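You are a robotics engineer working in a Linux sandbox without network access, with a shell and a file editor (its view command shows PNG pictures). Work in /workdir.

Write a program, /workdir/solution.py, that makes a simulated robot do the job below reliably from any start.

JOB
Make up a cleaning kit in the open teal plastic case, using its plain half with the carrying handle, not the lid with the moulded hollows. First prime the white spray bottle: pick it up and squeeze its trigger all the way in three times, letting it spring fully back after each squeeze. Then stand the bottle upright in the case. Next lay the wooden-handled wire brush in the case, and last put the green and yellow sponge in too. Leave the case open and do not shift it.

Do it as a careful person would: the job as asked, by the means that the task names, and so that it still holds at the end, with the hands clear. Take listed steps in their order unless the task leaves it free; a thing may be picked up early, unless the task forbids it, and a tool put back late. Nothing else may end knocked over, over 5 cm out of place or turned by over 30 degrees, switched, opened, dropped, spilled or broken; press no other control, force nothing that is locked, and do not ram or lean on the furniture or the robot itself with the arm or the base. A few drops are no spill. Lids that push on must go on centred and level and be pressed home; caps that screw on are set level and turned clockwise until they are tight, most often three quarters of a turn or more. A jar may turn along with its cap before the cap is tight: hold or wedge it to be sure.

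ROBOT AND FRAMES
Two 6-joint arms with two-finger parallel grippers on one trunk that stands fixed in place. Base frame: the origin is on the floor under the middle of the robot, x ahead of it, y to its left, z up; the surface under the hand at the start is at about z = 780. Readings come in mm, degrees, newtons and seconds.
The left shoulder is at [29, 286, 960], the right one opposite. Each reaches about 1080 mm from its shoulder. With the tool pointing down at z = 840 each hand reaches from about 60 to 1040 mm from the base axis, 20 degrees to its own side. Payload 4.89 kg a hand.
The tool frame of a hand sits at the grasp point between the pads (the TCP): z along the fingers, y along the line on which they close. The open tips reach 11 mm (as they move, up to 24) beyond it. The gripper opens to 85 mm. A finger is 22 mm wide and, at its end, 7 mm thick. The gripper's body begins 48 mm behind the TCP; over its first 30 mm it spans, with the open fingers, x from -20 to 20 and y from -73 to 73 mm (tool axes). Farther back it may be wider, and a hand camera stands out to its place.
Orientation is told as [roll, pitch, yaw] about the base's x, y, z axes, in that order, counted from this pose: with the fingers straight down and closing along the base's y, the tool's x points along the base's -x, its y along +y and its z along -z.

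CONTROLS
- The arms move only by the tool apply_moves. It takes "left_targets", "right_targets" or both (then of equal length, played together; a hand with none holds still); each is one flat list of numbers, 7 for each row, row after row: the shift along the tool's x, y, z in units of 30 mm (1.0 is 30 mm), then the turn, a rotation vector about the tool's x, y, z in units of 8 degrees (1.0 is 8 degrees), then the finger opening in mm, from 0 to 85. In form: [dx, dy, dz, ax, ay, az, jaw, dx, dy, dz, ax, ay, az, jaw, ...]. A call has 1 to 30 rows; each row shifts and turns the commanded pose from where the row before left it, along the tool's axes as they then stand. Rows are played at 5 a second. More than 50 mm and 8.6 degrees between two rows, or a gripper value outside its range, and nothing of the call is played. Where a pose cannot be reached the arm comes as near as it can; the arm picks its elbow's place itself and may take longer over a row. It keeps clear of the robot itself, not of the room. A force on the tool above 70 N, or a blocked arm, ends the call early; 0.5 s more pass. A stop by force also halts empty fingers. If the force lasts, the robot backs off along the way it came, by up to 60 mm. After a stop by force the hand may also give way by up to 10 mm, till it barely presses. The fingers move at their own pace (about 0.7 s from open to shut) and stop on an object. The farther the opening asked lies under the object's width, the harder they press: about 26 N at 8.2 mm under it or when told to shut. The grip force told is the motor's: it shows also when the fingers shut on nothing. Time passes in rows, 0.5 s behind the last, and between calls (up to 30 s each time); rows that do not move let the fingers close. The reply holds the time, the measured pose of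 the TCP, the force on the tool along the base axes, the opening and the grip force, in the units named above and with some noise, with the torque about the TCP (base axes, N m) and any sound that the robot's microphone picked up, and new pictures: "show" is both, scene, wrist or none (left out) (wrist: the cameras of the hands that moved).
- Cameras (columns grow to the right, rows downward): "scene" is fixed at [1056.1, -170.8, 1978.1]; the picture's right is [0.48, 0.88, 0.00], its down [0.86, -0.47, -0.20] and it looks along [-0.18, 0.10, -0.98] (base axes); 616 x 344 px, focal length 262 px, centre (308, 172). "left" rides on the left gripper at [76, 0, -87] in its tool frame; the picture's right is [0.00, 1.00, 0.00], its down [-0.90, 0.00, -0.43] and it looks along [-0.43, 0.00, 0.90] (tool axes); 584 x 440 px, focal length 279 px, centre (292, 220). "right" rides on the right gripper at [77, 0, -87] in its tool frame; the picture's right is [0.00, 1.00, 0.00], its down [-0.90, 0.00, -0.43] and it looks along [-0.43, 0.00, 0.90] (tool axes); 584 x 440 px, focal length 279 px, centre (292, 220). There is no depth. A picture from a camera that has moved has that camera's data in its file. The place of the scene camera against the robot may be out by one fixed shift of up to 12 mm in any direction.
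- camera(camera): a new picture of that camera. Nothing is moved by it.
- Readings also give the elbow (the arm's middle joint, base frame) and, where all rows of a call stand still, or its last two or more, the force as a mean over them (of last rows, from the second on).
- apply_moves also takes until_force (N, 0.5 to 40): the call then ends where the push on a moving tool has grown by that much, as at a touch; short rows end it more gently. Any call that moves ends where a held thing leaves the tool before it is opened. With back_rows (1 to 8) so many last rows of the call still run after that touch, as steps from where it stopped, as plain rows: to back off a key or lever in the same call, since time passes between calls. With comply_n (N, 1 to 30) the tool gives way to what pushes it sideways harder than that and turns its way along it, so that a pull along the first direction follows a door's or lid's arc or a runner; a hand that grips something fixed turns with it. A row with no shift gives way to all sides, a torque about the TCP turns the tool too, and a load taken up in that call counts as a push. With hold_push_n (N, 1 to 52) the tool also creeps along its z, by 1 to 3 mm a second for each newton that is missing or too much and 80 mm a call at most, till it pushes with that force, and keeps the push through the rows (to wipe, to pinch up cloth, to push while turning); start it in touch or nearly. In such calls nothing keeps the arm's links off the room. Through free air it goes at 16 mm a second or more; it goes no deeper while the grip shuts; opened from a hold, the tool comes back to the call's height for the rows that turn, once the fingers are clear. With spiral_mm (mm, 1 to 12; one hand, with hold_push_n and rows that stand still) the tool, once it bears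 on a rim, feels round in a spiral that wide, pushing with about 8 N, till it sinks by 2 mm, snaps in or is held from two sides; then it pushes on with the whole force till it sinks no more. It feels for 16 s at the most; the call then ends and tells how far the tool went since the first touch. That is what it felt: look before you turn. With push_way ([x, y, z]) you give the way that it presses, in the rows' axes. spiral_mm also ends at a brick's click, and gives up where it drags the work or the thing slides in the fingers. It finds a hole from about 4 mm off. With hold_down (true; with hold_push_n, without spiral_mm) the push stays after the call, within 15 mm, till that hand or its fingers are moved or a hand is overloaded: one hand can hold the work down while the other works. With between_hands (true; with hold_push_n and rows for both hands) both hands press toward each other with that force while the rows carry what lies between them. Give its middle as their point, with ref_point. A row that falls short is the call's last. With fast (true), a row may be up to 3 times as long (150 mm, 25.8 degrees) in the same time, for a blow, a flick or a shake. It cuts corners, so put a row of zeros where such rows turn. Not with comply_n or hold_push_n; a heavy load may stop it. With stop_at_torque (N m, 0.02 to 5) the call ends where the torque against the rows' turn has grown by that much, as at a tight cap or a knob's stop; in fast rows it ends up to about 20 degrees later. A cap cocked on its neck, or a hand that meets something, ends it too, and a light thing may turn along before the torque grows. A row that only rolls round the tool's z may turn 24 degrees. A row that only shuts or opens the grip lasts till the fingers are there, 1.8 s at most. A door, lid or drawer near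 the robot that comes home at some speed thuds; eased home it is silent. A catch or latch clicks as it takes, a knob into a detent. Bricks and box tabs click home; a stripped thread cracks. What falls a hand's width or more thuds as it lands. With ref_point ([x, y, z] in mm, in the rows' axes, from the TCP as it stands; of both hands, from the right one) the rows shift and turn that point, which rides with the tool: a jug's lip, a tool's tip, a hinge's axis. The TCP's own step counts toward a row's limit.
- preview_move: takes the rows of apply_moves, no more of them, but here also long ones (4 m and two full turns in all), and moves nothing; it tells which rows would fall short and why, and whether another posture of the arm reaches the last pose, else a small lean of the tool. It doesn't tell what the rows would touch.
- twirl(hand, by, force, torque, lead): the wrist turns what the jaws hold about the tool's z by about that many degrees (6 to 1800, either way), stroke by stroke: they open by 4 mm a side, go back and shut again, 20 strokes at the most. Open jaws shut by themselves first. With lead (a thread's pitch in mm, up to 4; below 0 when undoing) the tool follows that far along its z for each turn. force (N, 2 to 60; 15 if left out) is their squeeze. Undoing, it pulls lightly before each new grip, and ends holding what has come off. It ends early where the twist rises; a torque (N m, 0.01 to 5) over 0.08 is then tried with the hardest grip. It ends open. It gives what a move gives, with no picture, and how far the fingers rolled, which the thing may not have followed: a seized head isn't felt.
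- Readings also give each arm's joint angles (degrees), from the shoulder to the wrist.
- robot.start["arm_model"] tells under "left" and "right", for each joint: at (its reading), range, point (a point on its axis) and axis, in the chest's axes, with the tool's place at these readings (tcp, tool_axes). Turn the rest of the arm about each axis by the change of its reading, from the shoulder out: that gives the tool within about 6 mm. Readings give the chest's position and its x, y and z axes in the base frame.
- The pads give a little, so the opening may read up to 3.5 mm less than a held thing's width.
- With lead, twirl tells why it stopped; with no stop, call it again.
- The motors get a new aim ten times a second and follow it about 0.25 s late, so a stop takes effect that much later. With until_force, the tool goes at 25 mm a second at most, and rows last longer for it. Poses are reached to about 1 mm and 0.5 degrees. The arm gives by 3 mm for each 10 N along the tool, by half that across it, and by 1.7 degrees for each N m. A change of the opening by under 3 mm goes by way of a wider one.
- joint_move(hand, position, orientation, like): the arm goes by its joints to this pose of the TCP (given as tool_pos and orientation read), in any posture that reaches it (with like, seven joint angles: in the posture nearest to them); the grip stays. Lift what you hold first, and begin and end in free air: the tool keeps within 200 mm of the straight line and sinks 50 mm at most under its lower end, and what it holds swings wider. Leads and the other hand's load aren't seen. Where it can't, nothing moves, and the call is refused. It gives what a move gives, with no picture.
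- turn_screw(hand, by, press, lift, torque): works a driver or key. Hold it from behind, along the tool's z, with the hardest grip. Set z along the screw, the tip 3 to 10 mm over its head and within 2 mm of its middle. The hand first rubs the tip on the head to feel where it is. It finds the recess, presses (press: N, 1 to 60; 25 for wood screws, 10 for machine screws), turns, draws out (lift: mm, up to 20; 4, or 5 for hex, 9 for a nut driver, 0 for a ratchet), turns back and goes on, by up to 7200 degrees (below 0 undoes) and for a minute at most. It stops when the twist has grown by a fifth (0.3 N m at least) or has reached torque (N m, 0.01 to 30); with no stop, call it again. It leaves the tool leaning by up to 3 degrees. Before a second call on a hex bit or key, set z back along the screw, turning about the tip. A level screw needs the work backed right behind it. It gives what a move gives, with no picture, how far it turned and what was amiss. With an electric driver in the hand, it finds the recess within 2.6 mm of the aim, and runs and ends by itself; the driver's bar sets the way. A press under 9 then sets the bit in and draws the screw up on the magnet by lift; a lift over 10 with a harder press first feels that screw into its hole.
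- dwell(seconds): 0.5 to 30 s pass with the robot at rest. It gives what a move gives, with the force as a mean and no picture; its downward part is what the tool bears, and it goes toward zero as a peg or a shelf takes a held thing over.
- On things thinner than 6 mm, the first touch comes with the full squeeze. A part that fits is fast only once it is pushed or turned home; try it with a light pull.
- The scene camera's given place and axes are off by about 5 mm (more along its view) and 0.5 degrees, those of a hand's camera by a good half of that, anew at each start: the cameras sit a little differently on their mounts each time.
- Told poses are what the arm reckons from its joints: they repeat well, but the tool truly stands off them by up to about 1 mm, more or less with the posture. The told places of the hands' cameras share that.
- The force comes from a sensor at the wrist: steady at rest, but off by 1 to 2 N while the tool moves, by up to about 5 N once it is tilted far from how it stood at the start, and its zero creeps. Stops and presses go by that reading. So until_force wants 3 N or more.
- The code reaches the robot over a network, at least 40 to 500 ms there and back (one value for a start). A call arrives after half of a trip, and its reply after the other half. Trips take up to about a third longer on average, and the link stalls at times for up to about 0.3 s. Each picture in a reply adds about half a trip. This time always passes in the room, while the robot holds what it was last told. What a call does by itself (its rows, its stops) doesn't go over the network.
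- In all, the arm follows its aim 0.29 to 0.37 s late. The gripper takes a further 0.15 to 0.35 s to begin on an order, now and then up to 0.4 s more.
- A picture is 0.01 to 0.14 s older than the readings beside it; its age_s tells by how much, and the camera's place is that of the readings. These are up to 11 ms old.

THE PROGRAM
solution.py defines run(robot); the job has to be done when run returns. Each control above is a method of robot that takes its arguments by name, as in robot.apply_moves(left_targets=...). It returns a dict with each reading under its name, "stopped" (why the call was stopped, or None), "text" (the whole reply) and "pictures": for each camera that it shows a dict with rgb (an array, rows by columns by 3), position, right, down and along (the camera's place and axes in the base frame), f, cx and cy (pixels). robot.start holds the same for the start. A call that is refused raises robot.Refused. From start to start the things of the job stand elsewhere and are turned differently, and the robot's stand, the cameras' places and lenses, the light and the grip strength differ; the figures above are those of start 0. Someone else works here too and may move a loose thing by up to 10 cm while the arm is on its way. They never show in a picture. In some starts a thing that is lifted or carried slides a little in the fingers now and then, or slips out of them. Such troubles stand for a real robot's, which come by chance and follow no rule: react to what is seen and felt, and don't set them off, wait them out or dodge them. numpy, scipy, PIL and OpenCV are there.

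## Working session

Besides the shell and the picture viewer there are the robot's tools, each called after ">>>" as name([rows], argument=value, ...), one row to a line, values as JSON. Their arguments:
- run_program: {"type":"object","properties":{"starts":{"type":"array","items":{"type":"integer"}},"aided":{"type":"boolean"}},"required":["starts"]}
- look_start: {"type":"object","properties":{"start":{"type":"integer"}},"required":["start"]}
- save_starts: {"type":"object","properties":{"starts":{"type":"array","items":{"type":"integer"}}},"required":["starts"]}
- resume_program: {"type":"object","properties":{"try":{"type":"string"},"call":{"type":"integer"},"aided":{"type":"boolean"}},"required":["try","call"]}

Start 0 reads:
time: 0.0
left_tool_pos: [533.2, 172.1, 1092.4]
left_orientation: [0.0, 0.0, 0.0]
left_contact_force: [0.0, 0.0, 0.0]
left_wrist_torque: [0.0, 0.0, 0.0]
left_grip_width: 85.2
left_grasp_force: 0.0
left_joint angles: [13.1, 3.8, 0.0, 93.5, 97.3, 90.0, 13.1]
left_elbow: [86.0, 407.0, 1384.0]
right_tool_pos: [658.4, -375.8, 1074.7]
right_orientation: [0.0, 0.0, 0.0]
right_contact_force: [0.0, 0.0, 0.0]
right_wrist_torque: [0.0, 0.0, 0.0]
right_grip_width: 85.2
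right_grasp_force: 0.0
right_joint angles: [-8.7, 13.2, 0.0, 85.2, 98.3, 90.0, -8.7]
right_elbow: [156.9, -428.0, 1374.0]
chest position: [0.0, 0.1, 960.0]
chest axes: [[1.0, 0.0, 0.0], [0.0, 1.0, 0.0], [0.0, 0.0, 1.0]]
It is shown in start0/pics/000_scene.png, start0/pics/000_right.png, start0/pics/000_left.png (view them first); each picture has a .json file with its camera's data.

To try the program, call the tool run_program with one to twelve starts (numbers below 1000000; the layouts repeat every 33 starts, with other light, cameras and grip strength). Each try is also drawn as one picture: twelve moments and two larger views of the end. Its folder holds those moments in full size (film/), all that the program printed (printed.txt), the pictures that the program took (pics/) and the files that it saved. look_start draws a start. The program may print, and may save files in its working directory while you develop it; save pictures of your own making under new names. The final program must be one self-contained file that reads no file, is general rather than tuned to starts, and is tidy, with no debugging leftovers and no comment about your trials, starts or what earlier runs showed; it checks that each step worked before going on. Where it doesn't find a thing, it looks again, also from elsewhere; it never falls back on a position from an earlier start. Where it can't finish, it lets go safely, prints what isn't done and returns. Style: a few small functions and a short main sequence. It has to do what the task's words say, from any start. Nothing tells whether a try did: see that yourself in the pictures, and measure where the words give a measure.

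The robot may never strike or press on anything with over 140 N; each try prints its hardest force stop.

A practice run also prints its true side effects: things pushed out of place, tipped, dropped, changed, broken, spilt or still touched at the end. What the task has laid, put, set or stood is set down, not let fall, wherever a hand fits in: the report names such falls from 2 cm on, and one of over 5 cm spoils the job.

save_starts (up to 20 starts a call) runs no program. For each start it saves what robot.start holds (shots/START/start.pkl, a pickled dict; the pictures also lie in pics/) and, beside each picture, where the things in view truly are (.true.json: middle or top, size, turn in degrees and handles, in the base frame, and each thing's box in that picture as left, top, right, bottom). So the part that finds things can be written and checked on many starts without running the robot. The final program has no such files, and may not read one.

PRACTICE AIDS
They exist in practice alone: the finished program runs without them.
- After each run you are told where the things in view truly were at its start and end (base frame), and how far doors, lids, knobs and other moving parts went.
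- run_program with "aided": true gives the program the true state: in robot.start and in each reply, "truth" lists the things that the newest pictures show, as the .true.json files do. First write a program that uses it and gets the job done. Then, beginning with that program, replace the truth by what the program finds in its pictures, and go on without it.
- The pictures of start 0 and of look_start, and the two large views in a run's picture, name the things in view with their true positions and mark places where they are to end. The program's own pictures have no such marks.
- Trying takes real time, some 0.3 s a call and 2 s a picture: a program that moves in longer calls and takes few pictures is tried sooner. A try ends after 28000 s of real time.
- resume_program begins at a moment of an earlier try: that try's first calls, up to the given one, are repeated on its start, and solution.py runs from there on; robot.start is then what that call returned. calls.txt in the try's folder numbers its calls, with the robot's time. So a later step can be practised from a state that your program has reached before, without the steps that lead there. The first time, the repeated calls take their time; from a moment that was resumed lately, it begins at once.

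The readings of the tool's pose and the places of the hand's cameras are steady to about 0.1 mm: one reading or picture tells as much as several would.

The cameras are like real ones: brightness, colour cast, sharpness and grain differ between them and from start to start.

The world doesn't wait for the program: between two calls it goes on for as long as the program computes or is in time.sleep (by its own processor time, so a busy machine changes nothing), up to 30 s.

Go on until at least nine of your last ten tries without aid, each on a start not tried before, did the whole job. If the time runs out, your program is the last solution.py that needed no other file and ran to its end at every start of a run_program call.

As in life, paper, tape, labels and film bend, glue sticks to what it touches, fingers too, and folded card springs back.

```bash
cd /workdir; ls -laR . | head -50; cat start0/pics/*.json; nproc; python3 --version; pip list 2>/dev/null
```

```text
.:
total 16
drwxr-xr-x  4 agent agent 4096 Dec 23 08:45 .
drwxr-xr-x 22 root  root  4096 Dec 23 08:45 ..
drwxr-xr-x  2 agent agent 4096 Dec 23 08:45 pics
drwxr-xr-x  3 agent agent 4096 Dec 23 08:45 start0

./pics:
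total 8
drwxr-xr-x 2 agent agent 4096 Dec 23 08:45 .
drwxr-xr-x 4 agent agent 4096 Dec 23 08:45 ..

./start0:
total 12
drwxr-xr-x 3 agent agent 4096 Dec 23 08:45 .
drwxr-xr-x 4 agent agent 4096 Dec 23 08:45 ..
drwxr-xr-x 2 agent agent 4096 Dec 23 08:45 pics

./start0/pics:
total 1152
drwxr-xr-x 2 agent agent   4096 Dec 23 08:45 .
drwxr-xr-x 3 agent agent   4096 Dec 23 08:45 ..
-rw-r--r-- 1 agent agent    193 Jan  1  1970 000_left.json
-rw-r--r-- 1 agent agent 410274 Jan  1  1970 000_left.png
-rw-r--r-- 1 agent agent    194 Jan  1  1970 000_right.json
-rw-r--r-- 1 agent agent 407818 Jan  1  1970 000_right.png
-rw-r--r-- 1 agent agent    196 Jan  1  1970 000_scene.json
-rw-r--r-- 1 agent agent 335871 Jan  1  1970 000_scene.png
{"position": [456.8, 173.1, 1178.8], "right": [0.0001, 1.0, 0.0004], "down": [0.9023, -0.0003, 0.4312], "along": [0.4312, 0.0004, -0.9023], "f": 279.2, "cx": 292.0, "cy": 220.0, "age_s": 0.031}{"position": [581.7, -376.0, 1161.1], "right": [-0.0003, 1.0, 0.0004], "down": [0.9024, 0.0001, 0.4309], "along": [0.4309, 0.0005, -0.9024], "f": 279.2, "cx": 292.0, "cy": 220.0, "age_s": 0.031}{"position": [1056.1, -170.8, 1978.1], "right": [0.4835, 0.8753, 0.0], "down": [0.8568, -0.4733, -0.2046], "along": [-0.1791, 0.099, -0.9788], "f": 261.6, "cx": 308.0, "cy": 172.0, "age_s": 0.115}2
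Python 3.13.15
```

View /workdir/start0/pics/000_scene.png

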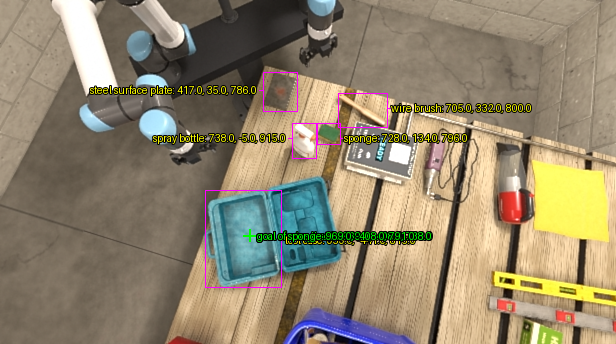

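View /workdir/start0/pics/000_right.png

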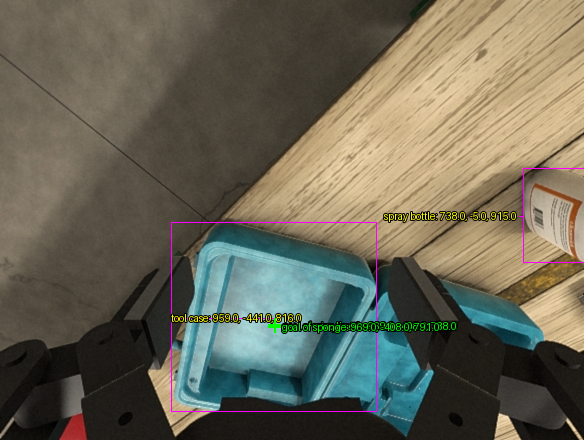

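View /workdir/start0/pics/000_left.png

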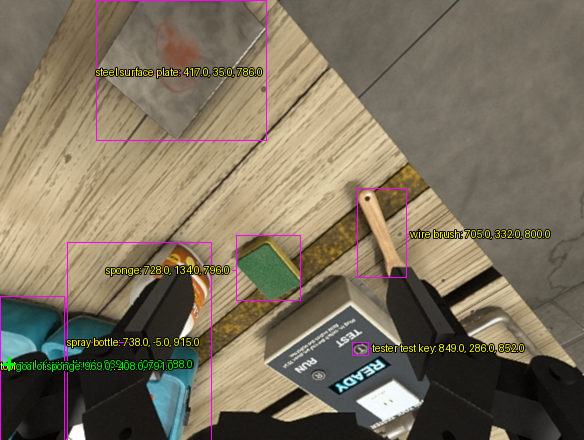

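>>> save_starts(starts=[0,1,2,3,4,5,6,7,8,9,10,11,12,13,14,15,16,17,18,19])

```text
shots/0: start.pkl, pics/000_scene.true.json, pics/000_right.true.json, pics/000_left.true.json
shots/1: start.pkl, pics/000_scene.true.json, pics/000_right.true.json, pics/000_left.true.json
shots/2: start.pkl, pics/000_scene.true.json, pics/000_right.true.json, pics/000_left.true.json
shots/3: start.pkl, pics/000_scene.true.json, pics/000_right.true.json, pics/000_left.true.json
shots/4: start.pkl, pics/000_scene.true.json, pics/000_right.true.json, pics/000_left.true.json
shots/5: start.pkl, pics/000_scene.true.json, pics/000_right.true.json, pics/000_left.true.json
shots/6: start.pkl, pics/000_scene.true.json, pics/000_right.true.json, pics/000_left.true.json
shots/7: start.pkl, pics/000_scene.true.json, pics/000_right.true.json, pics/000_left.true.json
shots/8: start.pkl, pics/000_scene.true.json, pics/000_right.true.json, pics/000_left.true.json
shots/9: start.pkl, pics/000_scene.true.json, pics/000_right.true.json, pics/000_left.true.json
shots/10: start.pkl, pics/000_scene.true.json, pics/000_right.true.json, pics/000_left.true.json
shots/11: start.pkl, pics/000_scene.true.json, pics/000_right.true.json, pics/000_left.true.json
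shots/12: start.pkl, pics/000_scene.true.json, pics/000_right.true.json, pics/000_left.true.json
shots/13: start.pkl, pics/000_scene.true.json, pics/000_right.true.json, pics/000_left.true.json
shots/14: start.pkl, pics/000_scene.true.json, pics/000_right.true.json, pics/000_left.true.json
shots/15: start.pkl, pics/000_scene.true.json, pics/000_right.true.json, pics/000_left.true.json
shots/16: start.pkl, pics/000_scene.true.json, pics/000_right.true.json, pics/000_left.true.json
shots/17: start.pkl, pics/000_scene.true.json, pics/000_right.true.json, pics/000_left.true.json
shots/18: start.pkl, pics/000_scene.true.json, pics/000_right.true.json, pics/000_left.true.json
shots/19: start.pkl, pics/000_scene.true.json, pics/000_right.true.json, pics/000_left.true.json
```

```bash
cd /workdir; ls -R shots/0; for f in shots/0/pics/*.true.json; do echo $f; cat $f; echo; done; python3 -c "
import pickle,numpy as np
d=pickle.load(open('shots/0/start.pkl','rb'))
for k,v in d.items():
    if k=='pictures':
        for c,p in v.items(): print(c,{a:(b.shape if a=='rgb' else b) for a,b in p.items()})
    else: print(k,v)
"; python3 -c "
import cv2,scipy,numpy,PIL; print(cv2.__version__,scipy.__version__,numpy.__version__)"; python3 -c "import matplotlib"; python3 -c "import sklearn"; python3 -c "import torch"; free -g; which gcc g++ cc
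```

```text
shots/0:
pics
start.pkl

shots/0/pics:
000_left.json
000_left.png
000_left.true.json
000_right.json
000_right.png
000_right.true.json
000_scene.json
000_scene.png
000_scene.true.json
shots/0/pics/000_left.true.json
{"time_s": 0.0, "things": [{"name": "spray bottle", "centre": [738.0, -5.0, 915.0], "size": [111.0, 58.0, 270.0], "yaw": -156.0, "tilt": 0, "foot_top_z": [780.0, 1050.0], "box": [67, 242, 211, 440]}, {"name": "teal tool case", "top": [969.0, -408.0, 788.0], "size": [310.0, 190.0], "yaw": -19.0}, {"name": "wire brush", "centre": [705.0, 332.0, 800.0], "size": [266.0, 30.0, 40.0], "yaw": 27.0, "tilt": 0, "foot_top_z": [780.0, 820.0], "handles": [[637.0, 297.0, 813.0]], "box": [357, 188, 406, 277]}, {"name": "sponge", "centre": [728.0, 134.0, 796.0], "corners": [[748.0, 185.0, 809.0], [674.0, 133.0, 783.0], [709.0, 84.0, 797.0], [782.0, 136.0, 809.0]], "top_z": 812.0, "box": [236, 235, 300, 300]}, {"name": "tool case", "centre": [959.0, -441.0, 816.0], "size": [356.0, 293.0, 72.0], "yaw": -16.0, "tilt": 0, "foot_top_z": [780.0, 852.0], "box": [0, 296, 64, 440]}, {"name": "steel surface plate", "centre": [417.0, 35.0, 786.0], "size": [180.0, 120.0, 12.0], "yaw": -45.0, "tilt": 0, "foot_top_z": [780.0, 792.0], "box": [96, 0, 266, 140]}, {"name": "tester test key", "centre": [849.0, 286.0, 852.0], "handles": [[849.0, 286.0, 853.0]], "moves": "slides", "axis": [0.0, 0.0, -1.0], "now": -0.0, "shut_open": [0.0, 2.0], "box": [352, 342, 368, 355]}]}
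shots/0/pics/000_right.true.json
{"time_s": 0.0, "things": [{"name": "spray bottle", "centre": [738.0, -5.0, 915.0], "size": [111.0, 58.0, 270.0], "yaw": -156.0, "tilt": 0, "foot_top_z": [780.0, 1050.0], "box": [523, 168, 584, 262]}, {"name": "teal tool case", "top": [969.0, -408.0, 788.0], "size": [310.0, 190.0], "yaw": -19.0}, {"name": "wire brush", "centre": [705.0, 332.0, 800.0], "size": [266.0, 30.0, 40.0], "yaw": 27.0, "tilt": 0, "foot_top_z": [780.0, 820.0], "handles": [[637.0, 297.0, 813.0]]}, {"name": "sponge", "centre": [728.0, 134.0, 796.0], "corners": [[748.0, 185.0, 809.0], [674.0, 133.0, 783.0], [709.0, 84.0, 797.0], [782.0, 136.0, 809.0]], "top_z": 812.0}, {"name": "tool case", "centre": [959.0, -441.0, 816.0], "size": [356.0, 293.0, 72.0], "yaw": -16.0, "tilt": 0, "foot_top_z": [780.0, 852.0], "box": [171, 222, 376, 411]}, {"name": "steel surface plate", "centre": [417.0, 35.0, 786.0], "size": [180.0, 120.0, 12.0], "yaw": -45.0, "tilt": 0, "foot_top_z": [780.0, 792.0]}, {"name": "tester test key", "centre": [849.0, 286.0, 852.0], "handles": [[849.0, 286.0, 853.0]], "moves": "slides", "axis": [0.0, 0.0, -1.0], "now": -0.0, "shut_open": [0.0, 2.0]}]}
shots/0/pics/000_scene.true.json
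{"time_s": 0.0, "things": [{"name": "spray bottle", "centre": [738.0, -5.0, 915.0], "size": [111.0, 58.0, 270.0], "yaw": -156.0, "tilt": 0, "foot_top_z": [780.0, 1050.0], "box": [292, 123, 316, 158]}, {"name": "teal tool case", "top": [969.0, -408.0, 788.0], "size": [310.0, 190.0], "yaw": -19.0}, {"name": "wire brush", "centre": [705.0, 332.0, 800.0], "size": [266.0, 30.0, 40.0], "yaw": 27.0, "tilt": 0, "foot_top_z": [780.0, 820.0], "handles": [[637.0, 297.0, 813.0]], "box": [338, 93, 387, 127]}, {"name": "sponge", "centre": [728.0, 134.0, 796.0], "corners": [[748.0, 185.0, 809.0], [674.0, 133.0, 783.0], [709.0, 84.0, 797.0], [782.0, 136.0, 809.0]], "top_z": 812.0, "box": [317, 123, 340, 144]}, {"name": "tool case", "centre": [959.0, -441.0, 816.0], "size": [356.0, 293.0, 72.0], "yaw": -16.0, "tilt": 0, "foot_top_z": [780.0, 852.0], "box": [205, 190, 281, 287]}, {"name": "steel surface plate", "centre": [417.0, 35.0, 786.0], "size": [180.0, 120.0, 12.0], "yaw": -45.0, "tilt": 0, "foot_top_z": [780.0, 792.0], "box": [263, 72, 297, 111]}, {"name": "tester test key", "centre": [849.0, 286.0, 852.0], "handles": [[849.0, 286.0, 853.0]], "moves": "slides", "axis": [0.0, 0.0, -1.0], "now": -0.0, "shut_open": [0.0, 2.0]}]}
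stopped None
text time: 0.0
left_tool_pos: [533.2, 172.1, 1092.4]
left_orientation: [0.0, 0.0, 0.0]
left_contact_force: [0.0, 0.0, 0.0]
left_wrist_torque: [0.0, 0.0, 0.0]
left_grip_width: 85.2
left_grasp_force: 0.0
left_joint angles: [13.1, 3.8, 0.0, 93.5, 97.3, 90.0, 13.1]
left_elbow: [86.0, 407.0, 1384.0]
right_tool_pos: [658.4, -375.8, 1074.7]
right_orientation: [0.0, 0.0, 0.0]
right_contact_force: [0.0, 0.0, 0.0]
right_wrist_torque: [0.0, 0.0, 0.0]
right_grip_width: 85.2
right_grasp_force: 0.0
right_joint angles: [-8.7, 13.2, 0.0, 85.2, 98.3, 90.0, -8.7]
right_elbow: [156.9, -428.0, 1374.0]
chest position: [0.0, 0.1, 960.0]
chest axes: [[1.0, 0.0, 0.0], [0.0, 1.0, 0.0], [0.0, 0.0, 1.0]]
time 0.0
left_tool_pos [533.2, 172.1, 1092.4]
left_orientation [0.0, 0.0, 0.0]
left_contact_force [0.0, 0.0, 0.0]
left_wrist_torque [0.0, 0.0, 0.0]
left_grip_width 85.2
left_grasp_force 0.0
left_joint angles [13.1, 3.8, 0.0, 93.5, 97.3, 90.0, 13.1]
left_elbow [86.0, 407.0, 1384.0]
right_tool_pos [658.4, -375.8, 1074.7]
right_orientation [0.0, 0.0, 0.0]
right_contact_force [0.0, 0.0, 0.0]
right_wrist_torque [0.0, 0.0, 0.0]
right_grip_width 85.2
right_grasp_force 0.0
right_joint angles [-8.7, 13.2, 0.0, 85.2, 98.3, 90.0, -8.7]
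right_elbow [156.9, -428.0, 1374.0]
chest position [0.0, 0.1, 960.0]
chest axes [[1.0, 0.0, 0.0], [0.0, 1.0, 0.0], [0.0, 0.0, 1.0]]
scene {'position': array([1056.1, -170.8, 1978.1]), 'right': array([0.4835, 0.8753, 0.    ]), 'down': array([ 0.8568, -0.4733, -0.2046]), 'along': array([-0.1791,  0.099 , -0.9788]), 'f': 261.6, 'cx': 308.0, 'cy': 172.0, 'age_s': 0.115, 'rgb': (344, 616, 3)}
right {'position': array([ 581.7, -376. , 1161.1]), 'right': array([-3.e-04,  1.e+00,  4.e-04]), 'down': array([9.024e-01, 1.000e-04, 4.309e-01]), 'along': array([ 4.309e-01,  5.000e-04, -9.024e-01]), 'f': 279.2, 'cx': 292.0, 'cy': 220.0, 'age_s': 0.031, 'rgb': (440, 584, 3)}
left {'position': array([ 456.8,  173.1, 1178.8]), 'right': array([1.e-04, 1.e+00, 4.e-04]), 'down': array([ 9.023e-01, -3.000e-04,  4.312e-01]), 'along': array([ 4.312e-01,  4.000e-04, -9.023e-01]), 'f': 279.2, 'cx': 292.0, 'cy': 220.0, 'age_s': 0.031, 'rgb': (440, 584, 3)}
arm_model {'left': {'at': [13.12, 3.8, 0.0, 93.5, 97.32, 90.01, 13.09], 'range': [[-170.0, 170.0], [-95.0, 112.0], [0.0, 0.0], [2.0, 164.0], [-66.0, 273.0], [-170.0, 170.0], [-175.0, 175.0]], 'point': [[60.0, 420.0, 0.0], [28.7, 285.6, 0.0], [28.7, 285.6, 0.0], [85.9, 406.8, 424.1], [464.5, 318.5, 374.2], [435.7, 194.8, 374.2], [533.1, 172.1, 274.2]], 'axis': [[0.0, 0.0, -1.0], [0.2271, 0.9739, 0.0], [0.0, 0.0, 0.0], [0.2271, 0.9739, 0.0], [-0.2271, -0.9739, 0.0], [0.9739, -0.2271, 0.0002], [-0.0002, -0.0001, 1.0]], 'slides': [False, False, False, False, False, False, False], 'tcp': [533.1, 172.1, 132.2], 'tool_axes': [[-1.0, 0.0006, -0.0002], [0.0006, 1.0, 0.0001], [0.0002, 0.0001, -1.0]]}, 'right': {'at': [-8.68, 13.19, 0.0, 85.15, 98.34, 90.0, -8.68], 'range': [[-170.0, 170.0], [-95.0, 112.0], [0.0, 0.0], [2.0, 164.0], [-66.0, 273.0], [-170.0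, 170.0], [-175.0, 175.0]], 'point': [[60.0, -420.0, 0.0], [80.8, -283.6, 0.0], [80.8, -283.6, 0.0], [156.9, -427.7, 413.8], [540.4, -486.3, 356.9], [559.5, -360.7, 356.9], [658.4, -375.8, 256.9]], 'axis': [[0.0, 0.0, 1.0], [0.151, 0.9885, 0.0], [0.0, 0.0, 0.0], [0.151, 0.9885, 0.0], [-0.151, -0.9885, 0.0], [-0.9885, 0.151, 0.0], [0.0, 0.0, -1.0]], 'slides': [False, False, False, False, False, False, False], 'tcp': [658.4, -375.8, 114.8], 'tool_axes': [[-1.0, 0.0, 0.0], [0.0, 1.0, 0.0], [0.0, 0.0, -1.0]]}}
4.12.0 1.16.1 2.3.5
               total        used        free      shared  buff/cache   available
Mem:               3           0           3           0           0           3
Swap:              0           0           0Traceback (most recent call last):
  File "<string>", line 1, in <module>
    import matplotlib
ModuleNotFoundError: No module named 'matplotlib'
Traceback (most recent call last):
  File "<string>", line 1, in <module>
    import sklearn
ModuleNotFoundError: No module named 'sklearn'
Traceback (most recent call last):
  File "<string>", line 1, in <module>
    import torch
ModuleNotFoundError: No module named 'torch'
which: no gcc in (/usr/local/sbin:/usr/local/bin:/usr/sbin:/usr/bin:/sbin:/bin)
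which: no g++ in (/usr/local/sbin:/usr/local/bin:/usr/sbin:/usr/bin:/sbin:/bin)
which: no cc in (/usr/local/sbin:/usr/local/bin:/usr/sbin:/usr/bin:/sbin:/bin)
```

>>> save_starts(starts=[20,21,22,23,24,25,26,27,28,29,30,31,32,33,34,35,36,37,38,39])

```text
shots/20: start.pkl, pics/000_scene.true.json, pics/000_right.true.json, pics/000_left.true.json
shots/21: start.pkl, pics/000_scene.true.json, pics/000_right.true.json, pics/000_left.true.json
shots/22: start.pkl, pics/000_scene.true.json, pics/000_right.true.json, pics/000_left.true.json
shots/23: start.pkl, pics/000_scene.true.json, pics/000_right.true.json, pics/000_left.true.json
shots/24: start.pkl, pics/000_scene.true.json, pics/000_right.true.json, pics/000_left.true.json
shots/25: start.pkl, pics/000_scene.true.json, pics/000_right.true.json, pics/000_left.true.json
shots/26: start.pkl, pics/000_scene.true.json, pics/000_right.true.json, pics/000_left.true.json
shots/27: start.pkl, pics/000_scene.true.json, pics/000_right.true.json, pics/000_left.true.json
shots/28: start.pkl, pics/000_scene.true.json, pics/000_right.true.json, pics/000_left.true.json
shots/29: start.pkl, pics/000_scene.true.json, pics/000_right.true.json, pics/000_left.true.json
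shots/30: start.pkl, pics/000_scene.true.json, pics/000_right.true.json, pics/000_left.true.json
shots/31: start.pkl, pics/000_scene.true.json, pics/000_right.true.json, pics/000_left.true.json
shots/32: start.pkl, pics/000_scene.true.json, pics/000_right.true.json, pics/000_left.true.json
shots/33: start.pkl, pics/000_scene.true.json, pics/000_right.true.json, pics/000_left.true.json
shots/34: start.pkl, pics/000_scene.true.json, pics/000_right.true.json, pics/000_left.true.json
shots/35: start.pkl, pics/000_scene.true.json, pics/000_right.true.json, pics/000_left.true.json
shots/36: start.pkl, pics/000_scene.true.json, pics/000_right.true.json, pics/000_left.true.json
shots/37: start.pkl, pics/000_scene.true.json, pics/000_right.true.json, pics/000_left.true.json
shots/38: start.pkl, pics/000_scene.true.json, pics/000_right.true.json, pics/000_left.true.json
shots/39: start.pkl, pics/000_scene.true.json, pics/000_right.true.json, pics/000_left.true.json
```

```bash
cd /workdir; mkdir -p dev view; cat > dev/summ.py <<'E'
import json,pickle,sys,numpy as np
for s in range(40):
    t=json.load(open(f'shots/{s}/pics/000_scene.true.json'))['things']
    d=pickle.load(open(f'shots/{s}/start.pkl','rb'))
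    T={x['name']:x for x in t}
    def f(n):
        x=T.get(n)
        if not x: return None
        return (tuple(int(v) for v in x.get('centre',x.get('top'))),x.get('yaw'))
    print(s,'B',f('spray bottle'),'C',f('teal tool case'),'Br',f('wire brush'),'S',f('sponge'),'L',d['left_tool_pos'],'R',d['right_tool_pos'],d['chest position'], [n for n in T if n not in('spray bottle','teal tool case','wire brush','sponge','tool case')])
E
python3 dev/summ.py
cat > dev/mont.py <<'E'
import sys,cv2,numpy as np,pickle
def mont(ims,cols,out):
    h=max(i.shape[0] for i in ims); w=max(i.shape[1] for i in ims)
    rows=(len(ims)+cols-1)//cols
    M=np.zeros((rows*h,cols*w,3),np.uint8)
    for k,i in enumerate(ims):
        r,c=divmod(k,cols); M[r*h:r*h+i.shape[0],c*w:c*w+i.shape[1]]=i
    cv2.imwrite(out,M)
if __name__=='__main__':
    for g in range(4):
        ims=[]
        for s in range(g*9,g*9+9):
            d=pickle.load(open(f'shots/{s}/start.pkl','rb'))
            i=cv2.cvtColor(d['pictures']['scene']['rgb'],cv2.COLOR_RGB2BGR).copy()
            cv2.putText(i,str(s),(5,20),0,0.7,(0,255,255),2); ims.append(i)
        mont(ims,3,f'view/scenes{g}.png')
E
python3 dev/mont.py
```

```text
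0 B ((738, -5, 915), -156.0) C ((969, -408, 788), -19.0) Br ((705, 332, 800), 27.0) S ((728, 134, 796), None) L [533.2, 172.1, 1092.4] R [658.4, -375.8, 1074.7] [0.0, 0.1, 960.0] ['steel surface plate', 'tester test key']
1 B ((567, -15, 915), 175.0) C ((896, -334, 788), -36.0) Br ((643, 400, 800), -131.0) S ((693, 170, 796), None) L [543.2, 137.6, 1153.9] R [499.1, -255.1, 1122.5] [-0.1, -0.1, 959.9] ['spray bottle trigger', 'steel surface plate', 'tester test key']
2 B ((982, 163, 915), -111.0) C ((937, -314, 788), -166.0) Br ((651, 441, 800), 30.0) S ((693, 170, 796), None) L [518.6, 214.4, 1104.8] R [522.4, -203.7, 1164.1] [0.1, -0.2, 959.9] ['steel surface plate', 'tester test key', 'tester run key']
3 B ((851, -14, 915), -137.0) C ((904, -344, 788), 65.0) Br ((707, -11, 800), 136.0) S ((764, 99, 796), None) L [549.2, 110.2, 1136.3] R [510.3, -348.8, 1161.9] [0.1, 0.0, 960.1] ['spray bottle trigger', 'outer tool case latch', 'inner tool case latch', 'steel surface plate', 'tool case lid']
4 B ((687, -52, 915), -72.0) C ((1075, -369, 788), 42.0) Br ((675, 350, 800), -129.0) S ((799, 134, 796), None) L [537.3, 159.4, 1160.3] R [607.8, -280.9, 1081.4] [0.0, -0.0, 960.0] ['spray bottle trigger', 'outer tool case latch', 'steel surface plate', 'tool case lid', 'inner tool case latch']
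5 B ((769, -12, 915), 54.0) C ((945, -270, 788), -88.0) Br ((554, 94, 800), -46.0) S ((728, 135, 796), None) L [620.9, 153.5, 1075.3] R [468.6, -307.2, 1156.8] [0.1, 0.0, 960.1] ['spray bottle trigger', 'tester test key', 'steel surface plate', 'tester run key']
6 B ((694, -104, 915), 52.0) C ((892, -324, 788), -68.0) Br ((788, 394, 801), -146.0) S ((764, 99, 796), None) L [571.7, 212.5, 1137.3] R [560.0, -275.4, 1146.0] [-0.1, 0.1, 960.1] ['spray bottle trigger', 'tester test key', 'steel surface plate']
7 B ((874, 59, 915), 54.0) C ((930, -344, 788), -95.0) Br ((496, 146, 800), -47.0) S ((728, 135, 796), None) L [526.1, 193.7, 1119.3] R [511.2, -323.4, 1145.6] [0.0, 0.2, 960.0] ['steel surface plate', 'tester test key']
8 B ((1074, 92, 915), 164.0) C ((992, -401, 788), -152.0) Br ((564, 150, 800), 168.0) S ((764, 99, 796), None) L [626.9, 190.5, 1066.5] R [600.7, -311.4, 1157.5] [-0.0, -0.0, 960.0] ['tester test key', 'steel surface plate', 'tester run key']
9 B ((1039, 175, 915), 107.0) C ((920, -367, 788), 146.0) Br ((607, 354, 800), -128.0) S ((764, 170, 796), None) L [509.0, 235.0, 1134.7] R [526.9, -191.2, 1146.3] [-0.0, 0.0, 960.1] ['steel surface plate']
10 B ((604, -14, 915), 135.0) C ((954, -406, 788), -9.0) Br ((581, 219, 800), 73.0) S ((728, 135, 796), None) L [538.2, 157.2, 1098.5] R [526.5, -396.6, 1091.6] [-0.2, -0.1, 960.0] ['spray bottle trigger', 'steel surface plate', 'tester test key', 'outer tool case latch']
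11 B ((781, -85, 915), 136.0) C ((927, -329, 788), 128.0) Br ((648, 300, 800), -96.0) S ((728, 135, 796), None) L [543.3, 137.6, 1138.4] R [568.9, -366.6, 1108.4] [0.1, 0.2, 960.2] ['spray bottle trigger', 'inner tool case latch', 'tool case lid', 'steel surface plate', 'outer tool case latch', 'tester test key']
12 B ((653, -59, 915), 103.0) C ((918, -389, 788), -135.0) Br ((693, 379, 800), -125.0) S ((728, 135, 796), None) L [535.2, 167.1, 1120.1] R [566.9, -291.2, 1168.4] [-0.2, -0.0, 959.9] ['spray bottle trigger', 'steel surface plate', 'tester test key']
13 B ((635, 0, 915), -180.0) C ((851, -249, 788), -112.0) Br ((589, 238, 800), 50.0) S ((728, 134, 796), None) L [619.0, 252.0, 1083.8] R [505.5, -242.2, 1161.0] [-0.1, -0.2, 959.9] ['spray bottle trigger', 'tester test key', 'tester run key', 'steel surface plate']
14 B ((803, -74, 915), -137.0) C ((954, -391, 788), 138.0) Br ((556, 237, 800), -157.0) S ((728, 135, 796), None) L [666.8, 222.7, 1067.4] R [594.7, -304.2, 1139.1] [0.0, -0.0, 960.0] ['tester test key', 'tester run key', 'inner tool case latch', 'steel surface plate']
15 B ((814, 99, 915), -11.0) C ((902, -271, 788), -36.0) Br ((511, 224, 800), -40.0) S ((693, 170, 796), None) L [549.6, 236.7, 1173.2] R [618.4, -363.5, 1071.7] [0.0, -0.2, 960.1] ['spray bottle trigger', 'tester test key']
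16 B ((591, 28, 915), -79.0) C ((865, -321, 788), 124.0) Br ((633, 347, 800), 16.0) S ((693, 170, 796), None) L [582.6, 195.9, 1078.4] R [586.6, -311.1, 1078.3] [0.0, -0.0, 960.2] ['spray bottle trigger', 'inner tool case latch', 'tool case lid', 'tester test key', 'steel surface plate', 'tester run key', 'outer tool case latch']
17 B ((1030, -2, 915), -62.0) C ((865, -276, 788), 51.0) Br ((663, 273, 800), 180.0) S ((764, 99, 796), None) L [610.1, 200.3, 1065.6] R [543.9, -283.2, 1069.6] [-0.0, 0.0, 960.0] ['inner tool case latch', 'outer tool case latch', 'tool case lid', 'tester test key', 'steel surface plate', 'tester run key']
18 B ((1007, 31, 915), 130.0) C ((898, -377, 788), -125.0) Br ((637, 316, 800), -113.0) S ((728, 135, 796), None) L [633.2, 212.7, 1069.2] R [566.0, -330.1, 1089.7] [-0.1, 0.0, 960.1] ['tester test key', 'tester run key', 'steel surface plate']
19 B ((701, -41, 915), 87.0) C ((1055, -346, 788), -21.0) Br ((611, 168, 800), -55.0) S ((799, 134, 796), None) L [466.4, 83.7, 1155.3] R [627.9, -349.9, 1133.2] [0.0, -0.1, 960.1] ['spray bottle trigger', 'steel surface plate']
20 B ((876, 41, 915), -22.0) C ((962, -317, 788), -47.0) Br ((683, 309, 800), -106.0) S ((764, 99, 796), None) L [539.7, 151.3, 1140.2] R [575.1, -291.5, 1103.4] [-0.0, -0.0, 960.0] ['spray bottle trigger', 'steel surface plate']
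21 B ((842, -105, 915), -59.0) C ((985, -385, 788), 129.0) Br ((664, 410, 800), 39.0) S ((728, 135, 796), None) L [547.5, 121.3, 1080.8] R [590.8, -323.1, 1107.1] [0.0, 0.0, 960.0] ['inner tool case latch', 'steel surface plate', 'tester test key', 'tool case lid', 'tester run key']
22 B ((1002, 141, 915), -154.0) C ((878, -321, 788), 127.0) Br ((525, 218, 800), -171.0) S ((728, 135, 796), None) L [504.9, 241.7, 1087.1] R [572.9, -293.4, 1134.4] [-0.1, 0.1, 960.0] ['spray bottle trigger', 'inner tool case latch', 'steel surface plate', 'tool case lid', 'tester test key']
23 B ((788, 4, 915), -31.0) C ((845, -378, 788), 124.0) Br ((564, 9, 800), 44.0) S ((728, 135, 796), None) L [549.3, 112.4, 1075.8] R [620.2, -387.7, 1067.0] [0.1, 0.1, 960.1] ['spray bottle trigger', 'inner tool case latch', 'tool case lid', 'steel surface plate', 'outer tool case latch', 'tester test key', 'tester run key']
24 B ((708, 39, 915), 110.0) C ((986, -264, 788), -103.0) Br ((770, 355, 800), 50.0) S ((764, 170, 796), None) L [608.7, 189.7, 1070.5] R [582.0, -325.3, 1082.9] [0.1, 0.0, 960.0] ['spray bottle trigger', 'steel surface plate', 'tester test key', 'tester run key']
25 B ((809, 23, 915), 40.0) C ((914, -233, 788), -143.0) Br ((598, 348, 800), 44.0) S ((764, 170, 796), None) L [623.0, 329.3, 1142.1] R [569.9, -205.9, 1103.6] [-0.1, -0.0, 960.1] ['spray bottle trigger', 'tester test key', 'steel surface plate', 'tester run key']
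26 B ((846, 31, 915), 143.0) C ((1006, -354, 788), -122.0) Br ((608, 103, 800), -39.0) S ((764, 170, 796), None) L [549.7, 109.8, 1126.7] R [515.4, -305.6, 1080.8] [-0.1, -0.1, 960.1] ['spray bottle trigger', 'steel surface plate']
27 B ((803, 144, 915), 37.0) C ((909, -218, 788), -135.0) Br ((641, 151, 800), -38.0) S ((728, 205, 796), None) L [561.3, 192.1, 1131.0] R [535.6, -165.9, 1119.8] [0.2, 0.0, 960.1] ['spray bottle trigger', 'steel surface plate', 'tester test key']
28 B ((749, -147, 915), -134.0) C ((973, -419, 788), -157.0) Br ((777, 352, 800), -98.0) S ((764, 99, 796), None) L [548.1, 117.4, 1143.4] R [517.2, -424.8, 1160.0] [0.0, 0.1, 960.1] ['steel surface plate']
29 B ((772, -33, 915), -136.0) C ((1000, -329, 788), 156.0) Br ((672, 336, 800), -143.0) S ((799, 135, 796), None) L [583.5, 243.6, 1169.6] R [563.6, -341.1, 1100.4] [0.1, -0.1, 959.8] ['spray bottle trigger', 'inner tool case latch', 'steel surface plate']
30 B ((1008, 141, 915), 25.0) C ((882, -235, 788), -76.0) Br ((595, 237, 800), -165.0) S ((728, 134, 796), None) L [521.8, 206.0, 1148.8] R [605.3, -203.3, 1108.4] [0.0, 0.1, 959.9] ['spray bottle trigger', 'steel surface plate', 'tester test key']
31 B ((831, 26, 915), -138.0) C ((921, -365, 788), -103.0) Br ((703, 301, 800), -134.0) S ((728, 134, 796), None) L [592.2, 241.5, 1143.0] R [601.9, -391.6, 1134.1] [-0.2, 0.0, 959.9] ['tester test key', 'tester run key', 'steel surface plate']
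32 B ((662, 77, 915), -101.0) C ((894, -249, 788), -52.0) Br ((660, 404, 800), -164.0) S ((728, 205, 796), None) L [578.6, 309.7, 1101.1] R [537.2, -160.4, 1171.2] [0.1, -0.2, 959.8] ['spray bottle trigger', 'tester test key', 'steel surface plate', 'tester run key']
33 B ((738, -5, 915), -156.0) C ((969, -408, 788), -19.0) Br ((705, 332, 800), 27.0) S ((728, 134, 796), None) L [590.9, 176.0, 1127.9] R [672.5, -418.0, 1083.2] [-0.0, -0.1, 960.1] ['tester test key', 'steel surface plate', 'tester run key']
34 B ((567, -15, 915), 175.0) C ((896, -334, 788), -36.0) Br ((643, 400, 800), -131.0) S ((693, 170, 796), None) L [540.3, 149.4, 1129.6] R [515.5, -219.8, 1152.5] [-0.0, 0.1, 960.1] ['spray bottle trigger', 'steel surface plate', 'tester test key']
35 B ((982, 163, 915), -111.0) C ((937, -314, 788), -166.0) Br ((651, 441, 800), 30.0) S ((693, 170, 796), None) L [534.2, 171.0, 1141.5] R [529.6, -183.0, 1123.2] [-0.2, 0.0, 959.8] ['steel surface plate', 'tester test key']
36 B ((851, -14, 915), -137.0) C ((904, -344, 788), 65.0) Br ((707, -11, 800), 136.0) S ((764, 99, 796), None) L [540.8, 147.1, 1155.8] R [514.5, -327.1, 1079.3] [0.1, -0.1, 960.1] ['spray bottle trigger', 'outer tool case latch', 'inner tool case latch', 'tool case lid', 'steel surface plate']
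37 B ((687, -52, 915), -72.0) C ((1075, -369, 788), 42.0) Br ((675, 350, 800), -129.0) S ((799, 134, 796), None) L [529.3, 183.5, 1096.5] R [612.4, -364.5, 1122.1] [0.1, 0.1, 959.9] ['spray bottle trigger', 'outer tool case latch', 'steel surface plate']
38 B ((769, -12, 915), 54.0) C ((945, -270, 788), -88.0) Br ((554, 94, 800), -46.0) S ((728, 135, 796), None) L [599.7, 158.6, 1105.7] R [647.1, -277.8, 1103.8] [0.1, 0.1, 960.1] ['spray bottle trigger', 'tester test key', 'steel surface plate', 'tester run key']
39 B ((694, -104, 915), 52.0) C ((892, -324, 788), -68.0) Br ((788, 394, 801), -146.0) S ((764, 99, 796), None) L [547.7, 119.4, 1087.7] R [566.8, -304.7, 1083.2] [-0.1, 0.1, 959.9] ['spray bottle trigger', 'steel surface plate', 'tester test key']
```

View /workdir/view/scenes0.png

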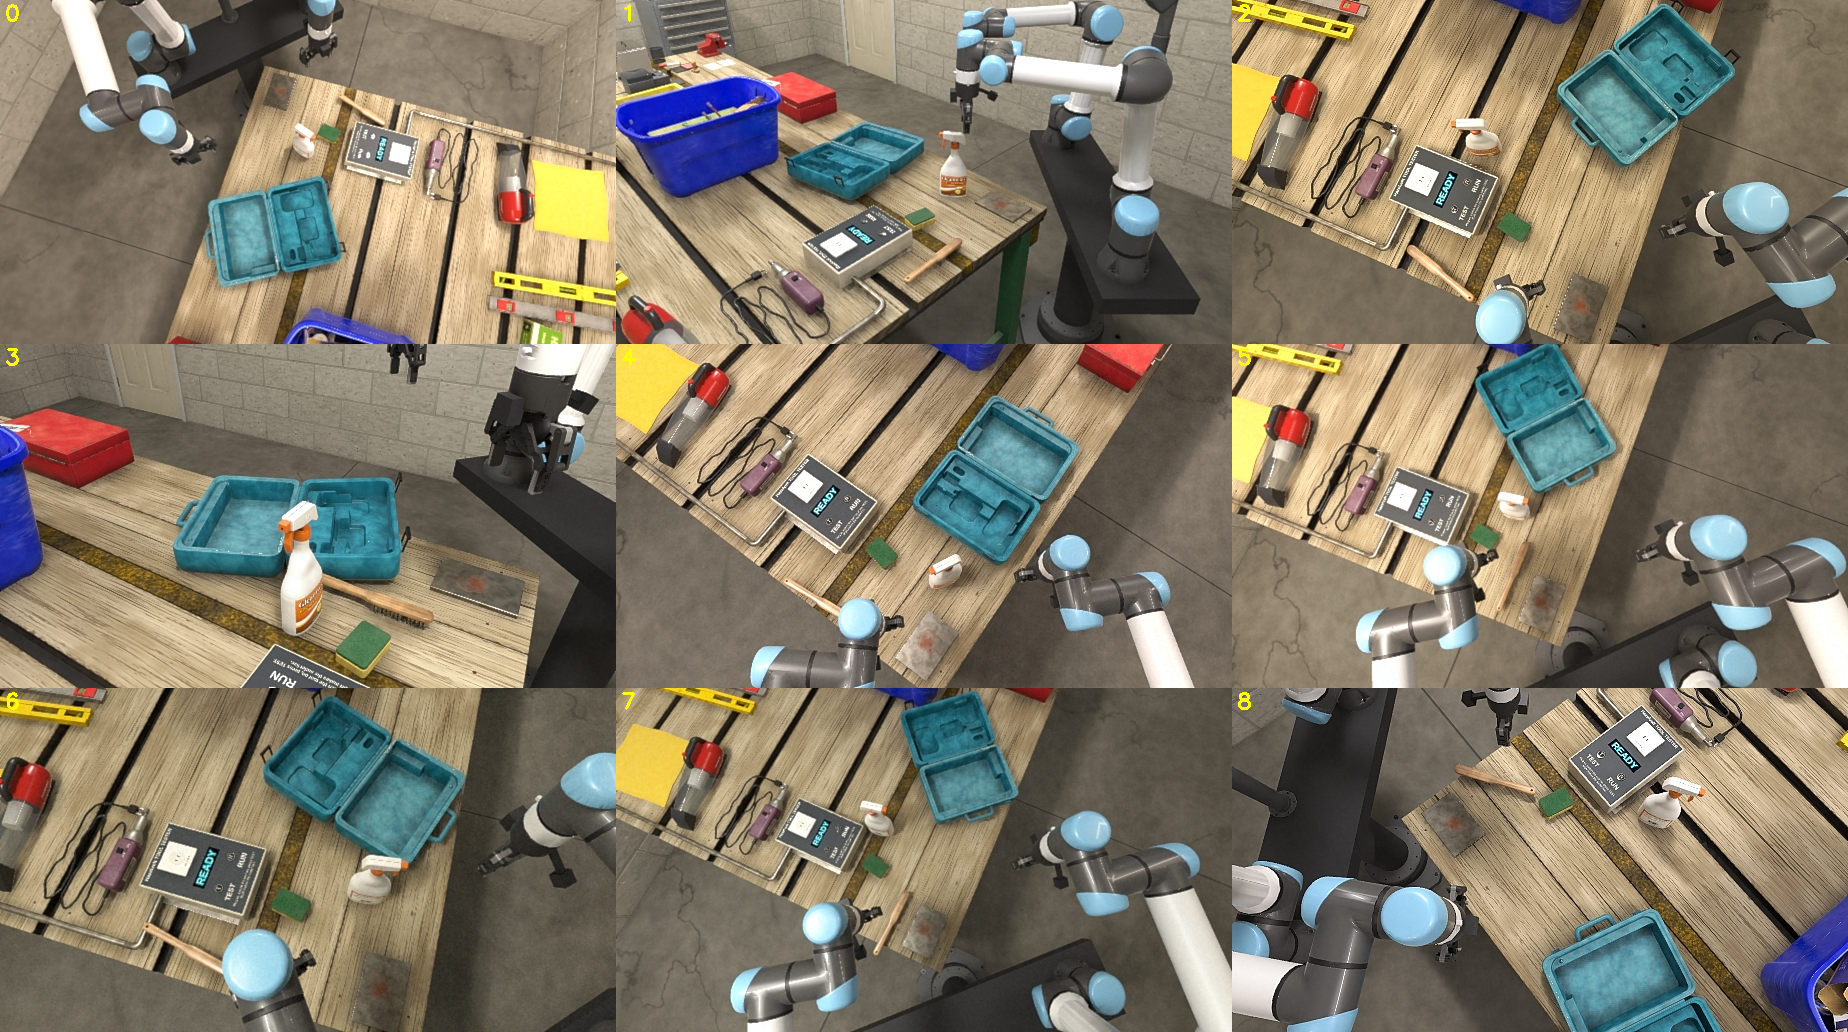

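View /workdir/view/scenes1.png

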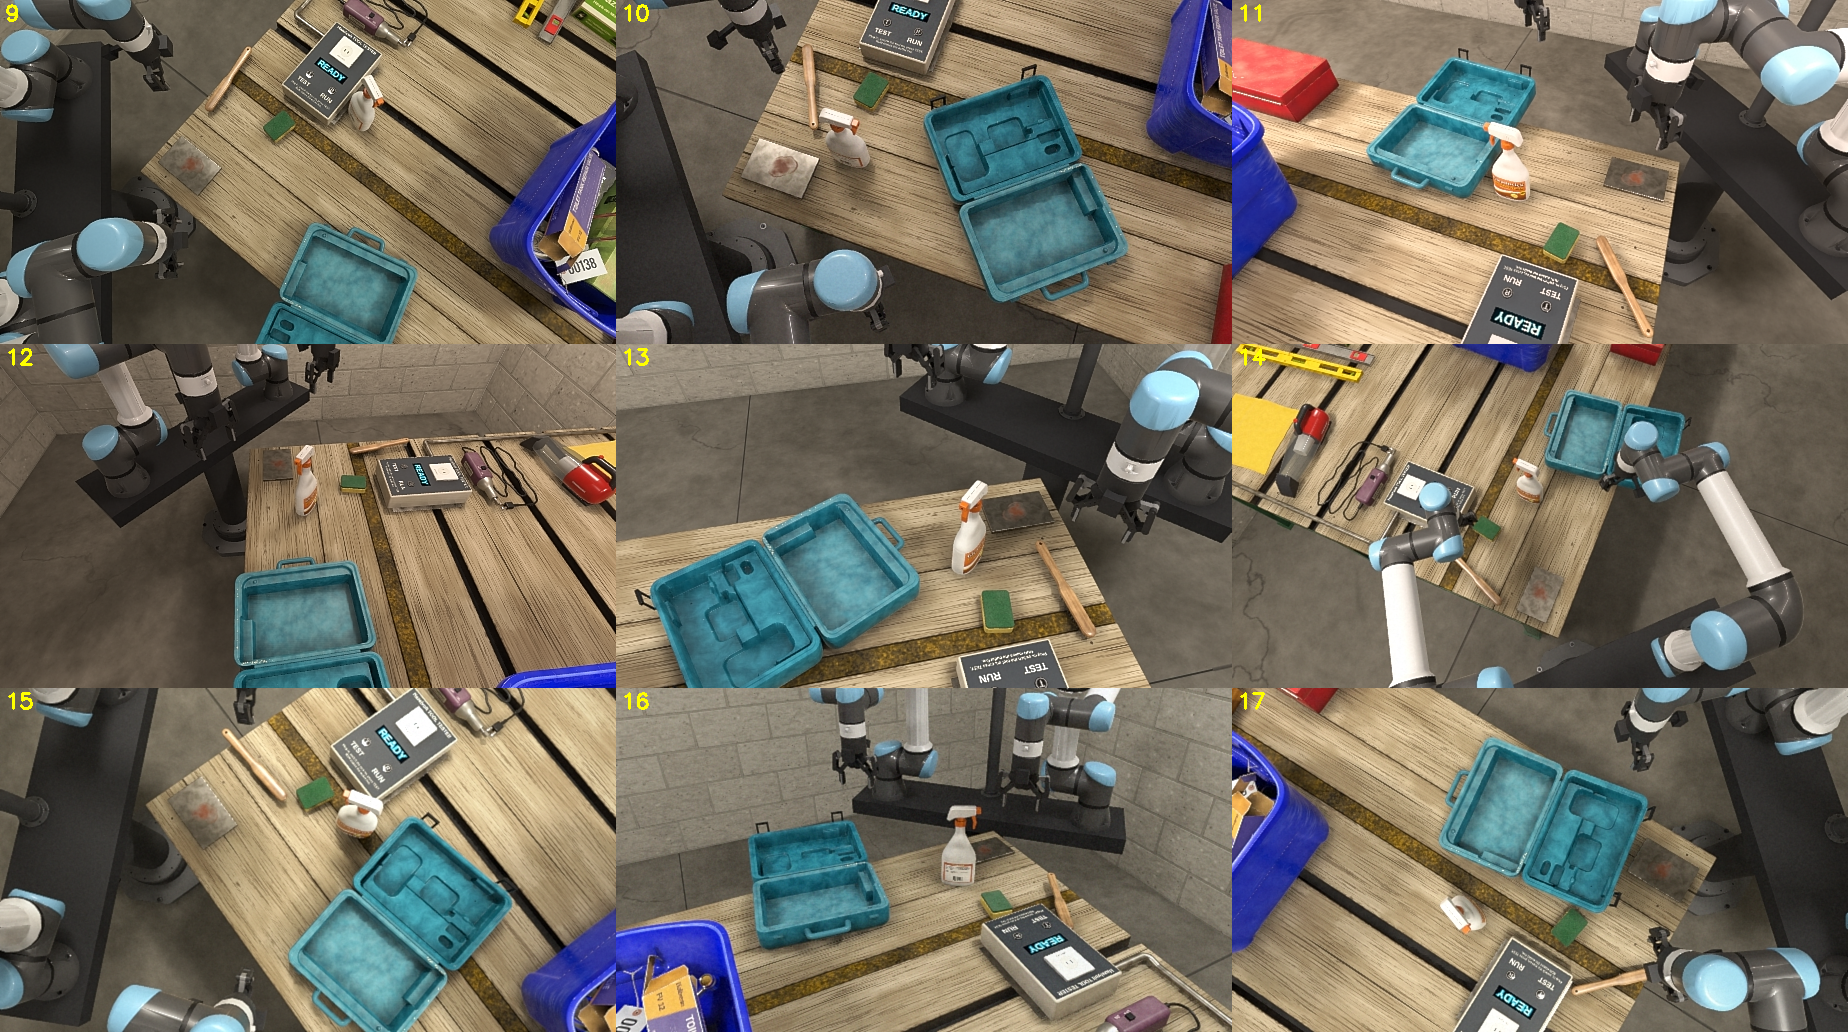

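```bash
cd /workdir; python3 - <<'E'
import json
for s in (1,3,4,5,10):
    t=json.load(open(f'shots/{s}/pics/000_scene.true.json'))['things']
    for x in t:
        if any(k in x['name'] for k in ('bottle',)) or s==3: print(s,x)
E
```

```text
1 {'name': 'spray bottle', 'centre': [567.0, -15.0, 915.0], 'size': [111.0, 58.0, 270.0], 'yaw': 175.0, 'tilt': 0, 'foot_top_z': [780.0, 1050.0], 'box': [323, 131, 352, 198]}
1 {'name': 'spray bottle trigger', 'centre': [604.0, -19.0, 1005.0], 'handles': [[611.0, -19.0, 1000.0]], 'moves': 'turns', 'axis': [0.09, 1.0, 0.0], 'pivot': [600.0, -18.0, 1028.0], 'now': -0.0, 'shut_open': [0.0, 20.0]}
3 {'name': 'spray bottle', 'centre': [851.0, -14.0, 915.0], 'size': [111.0, 58.0, 270.0], 'yaw': -137.0, 'tilt': 0, 'foot_top_z': [780.0, 1050.0], 'box': [278, 157, 323, 292]}
3 {'name': 'spray bottle trigger', 'centre': [878.0, 11.0, 1005.0], 'handles': [[883.0, 16.0, 1000.0]], 'moves': 'turns', 'axis': [-0.69, 0.73, 0.0], 'pivot': [875.0, 8.0, 1028.0], 'now': -0.0, 'shut_open': [0.0, 20.0], 'box': [284, 187, 294, 209]}
3 {'name': 'teal tool case', 'top': [904.0, -344.0, 788.0], 'size': [310.0, 190.0], 'yaw': 65.0}
3 {'name': 'wire brush', 'centre': [707.0, -11.0, 800.0], 'size': [266.0, 30.0, 40.0], 'yaw': 136.0, 'tilt': 0, 'foot_top_z': [780.0, 820.0], 'handles': [[761.0, -64.0, 813.0]], 'box': [323, 229, 434, 286]}
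3 {'name': 'sponge', 'centre': [764.0, 99.0, 796.0], 'corners': [[783.0, 150.0, 809.0], [710.0, 98.0, 783.0], [744.0, 49.0, 797.0], [818.0, 101.0, 809.0]], 'top_z': 812.0, 'box': [336, 277, 391, 334]}
3 {'name': 'tool case', 'centre': [936.0, -358.0, 816.0], 'size': [356.0, 293.0, 72.0], 'yaw': 68.0, 'tilt': 0, 'foot_top_z': [780.0, 852.0], 'box': [172, 131, 301, 234]}
3 {'name': 'outer tool case latch', 'centre': [501.0, -318.0, 894.0], 'handles': [[495.0, -315.0, 901.0]], 'moves': 'turns', 'axis': [-0.38, -0.93, 0.0], 'pivot': [507.0, -320.0, 867.0], 'now': 17.0, 'shut_open': [0.0, 100.0], 'box': [395, 128, 403, 149]}
3 {'name': 'inner tool case latch', 'centre': [598.0, -81.0, 894.0], 'handles': [[592.0, -78.0, 901.0]], 'moves': 'turns', 'axis': [-0.38, -0.93, 0.0], 'pivot': [604.0, -83.0, 867.0], 'now': 17.0, 'shut_open': [0.0, 100.0], 'box': [401, 182, 411, 208]}
3 {'name': 'steel surface plate', 'centre': [453.0, 0.0, 786.0], 'size': [180.0, 120.0, 12.0], 'yaw': -45.0, 'tilt': 0, 'foot_top_z': [780.0, 792.0], 'box': [430, 213, 525, 275]}
3 {'name': 'tool case lid', 'centre': [687.0, -255.0, 816.0], 'handles': [[559.0, -203.0, 855.0]], 'moves': 'turns', 'axis': [-0.38, -0.93, 0.0], 'pivot': [796.0, -300.0, 852.0], 'now': 175.0, 'shut_open': [0.0, 175.0], 'box': [285, 133, 402, 236]}
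4 {'name': 'spray bottle', 'centre': [687.0, -52.0, 915.0], 'size': [111.0, 58.0, 270.0], 'yaw': -72.0, 'tilt': 0, 'foot_top_z': [780.0, 1050.0], 'box': [313, 210, 346, 246]}
4 {'name': 'spray bottle trigger', 'centre': [676.0, -17.0, 1005.0], 'handles': [[674.0, -11.0, 1000.0]], 'moves': 'turns', 'axis': [-0.95, -0.31, 0.0], 'pivot': [677.0, -21.0, 1028.0], 'now': -0.0, 'shut_open': [0.0, 20.0]}
5 {'name': 'spray bottle', 'centre': [769.0, -12.0, 915.0], 'size': [111.0, 58.0, 270.0], 'yaw': 54.0, 'tilt': 0, 'foot_top_z': [780.0, 1050.0], 'box': [266, 148, 298, 176]}
5 {'name': 'spray bottle trigger', 'centre': [747.0, -41.0, 1005.0], 'handles': [[743.0, -47.0, 1000.0]], 'moves': 'turns', 'axis': [0.8, -0.59, 0.0], 'pivot': [750.0, -38.0, 1028.0], 'now': -0.0, 'shut_open': [0.0, 20.0]}
10 {'name': 'spray bottle', 'centre': [604.0, -14.0, 915.0], 'size': [111.0, 58.0, 270.0], 'yaw': 135.0, 'tilt': 0, 'foot_top_z': [780.0, 1050.0], 'box': [203, 108, 254, 168]}
10 {'name': 'spray bottle trigger', 'centre': [630.0, -40.0, 1005.0], 'handles': [[635.0, -45.0, 1000.0]], 'moves': 'turns', 'axis': [0.71, 0.7, 0.0], 'pivot': [627.0, -37.0, 1028.0], 'now': -0.0, 'shut_open': [0.0, 20.0], 'box': [234, 128, 241, 135]}
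```

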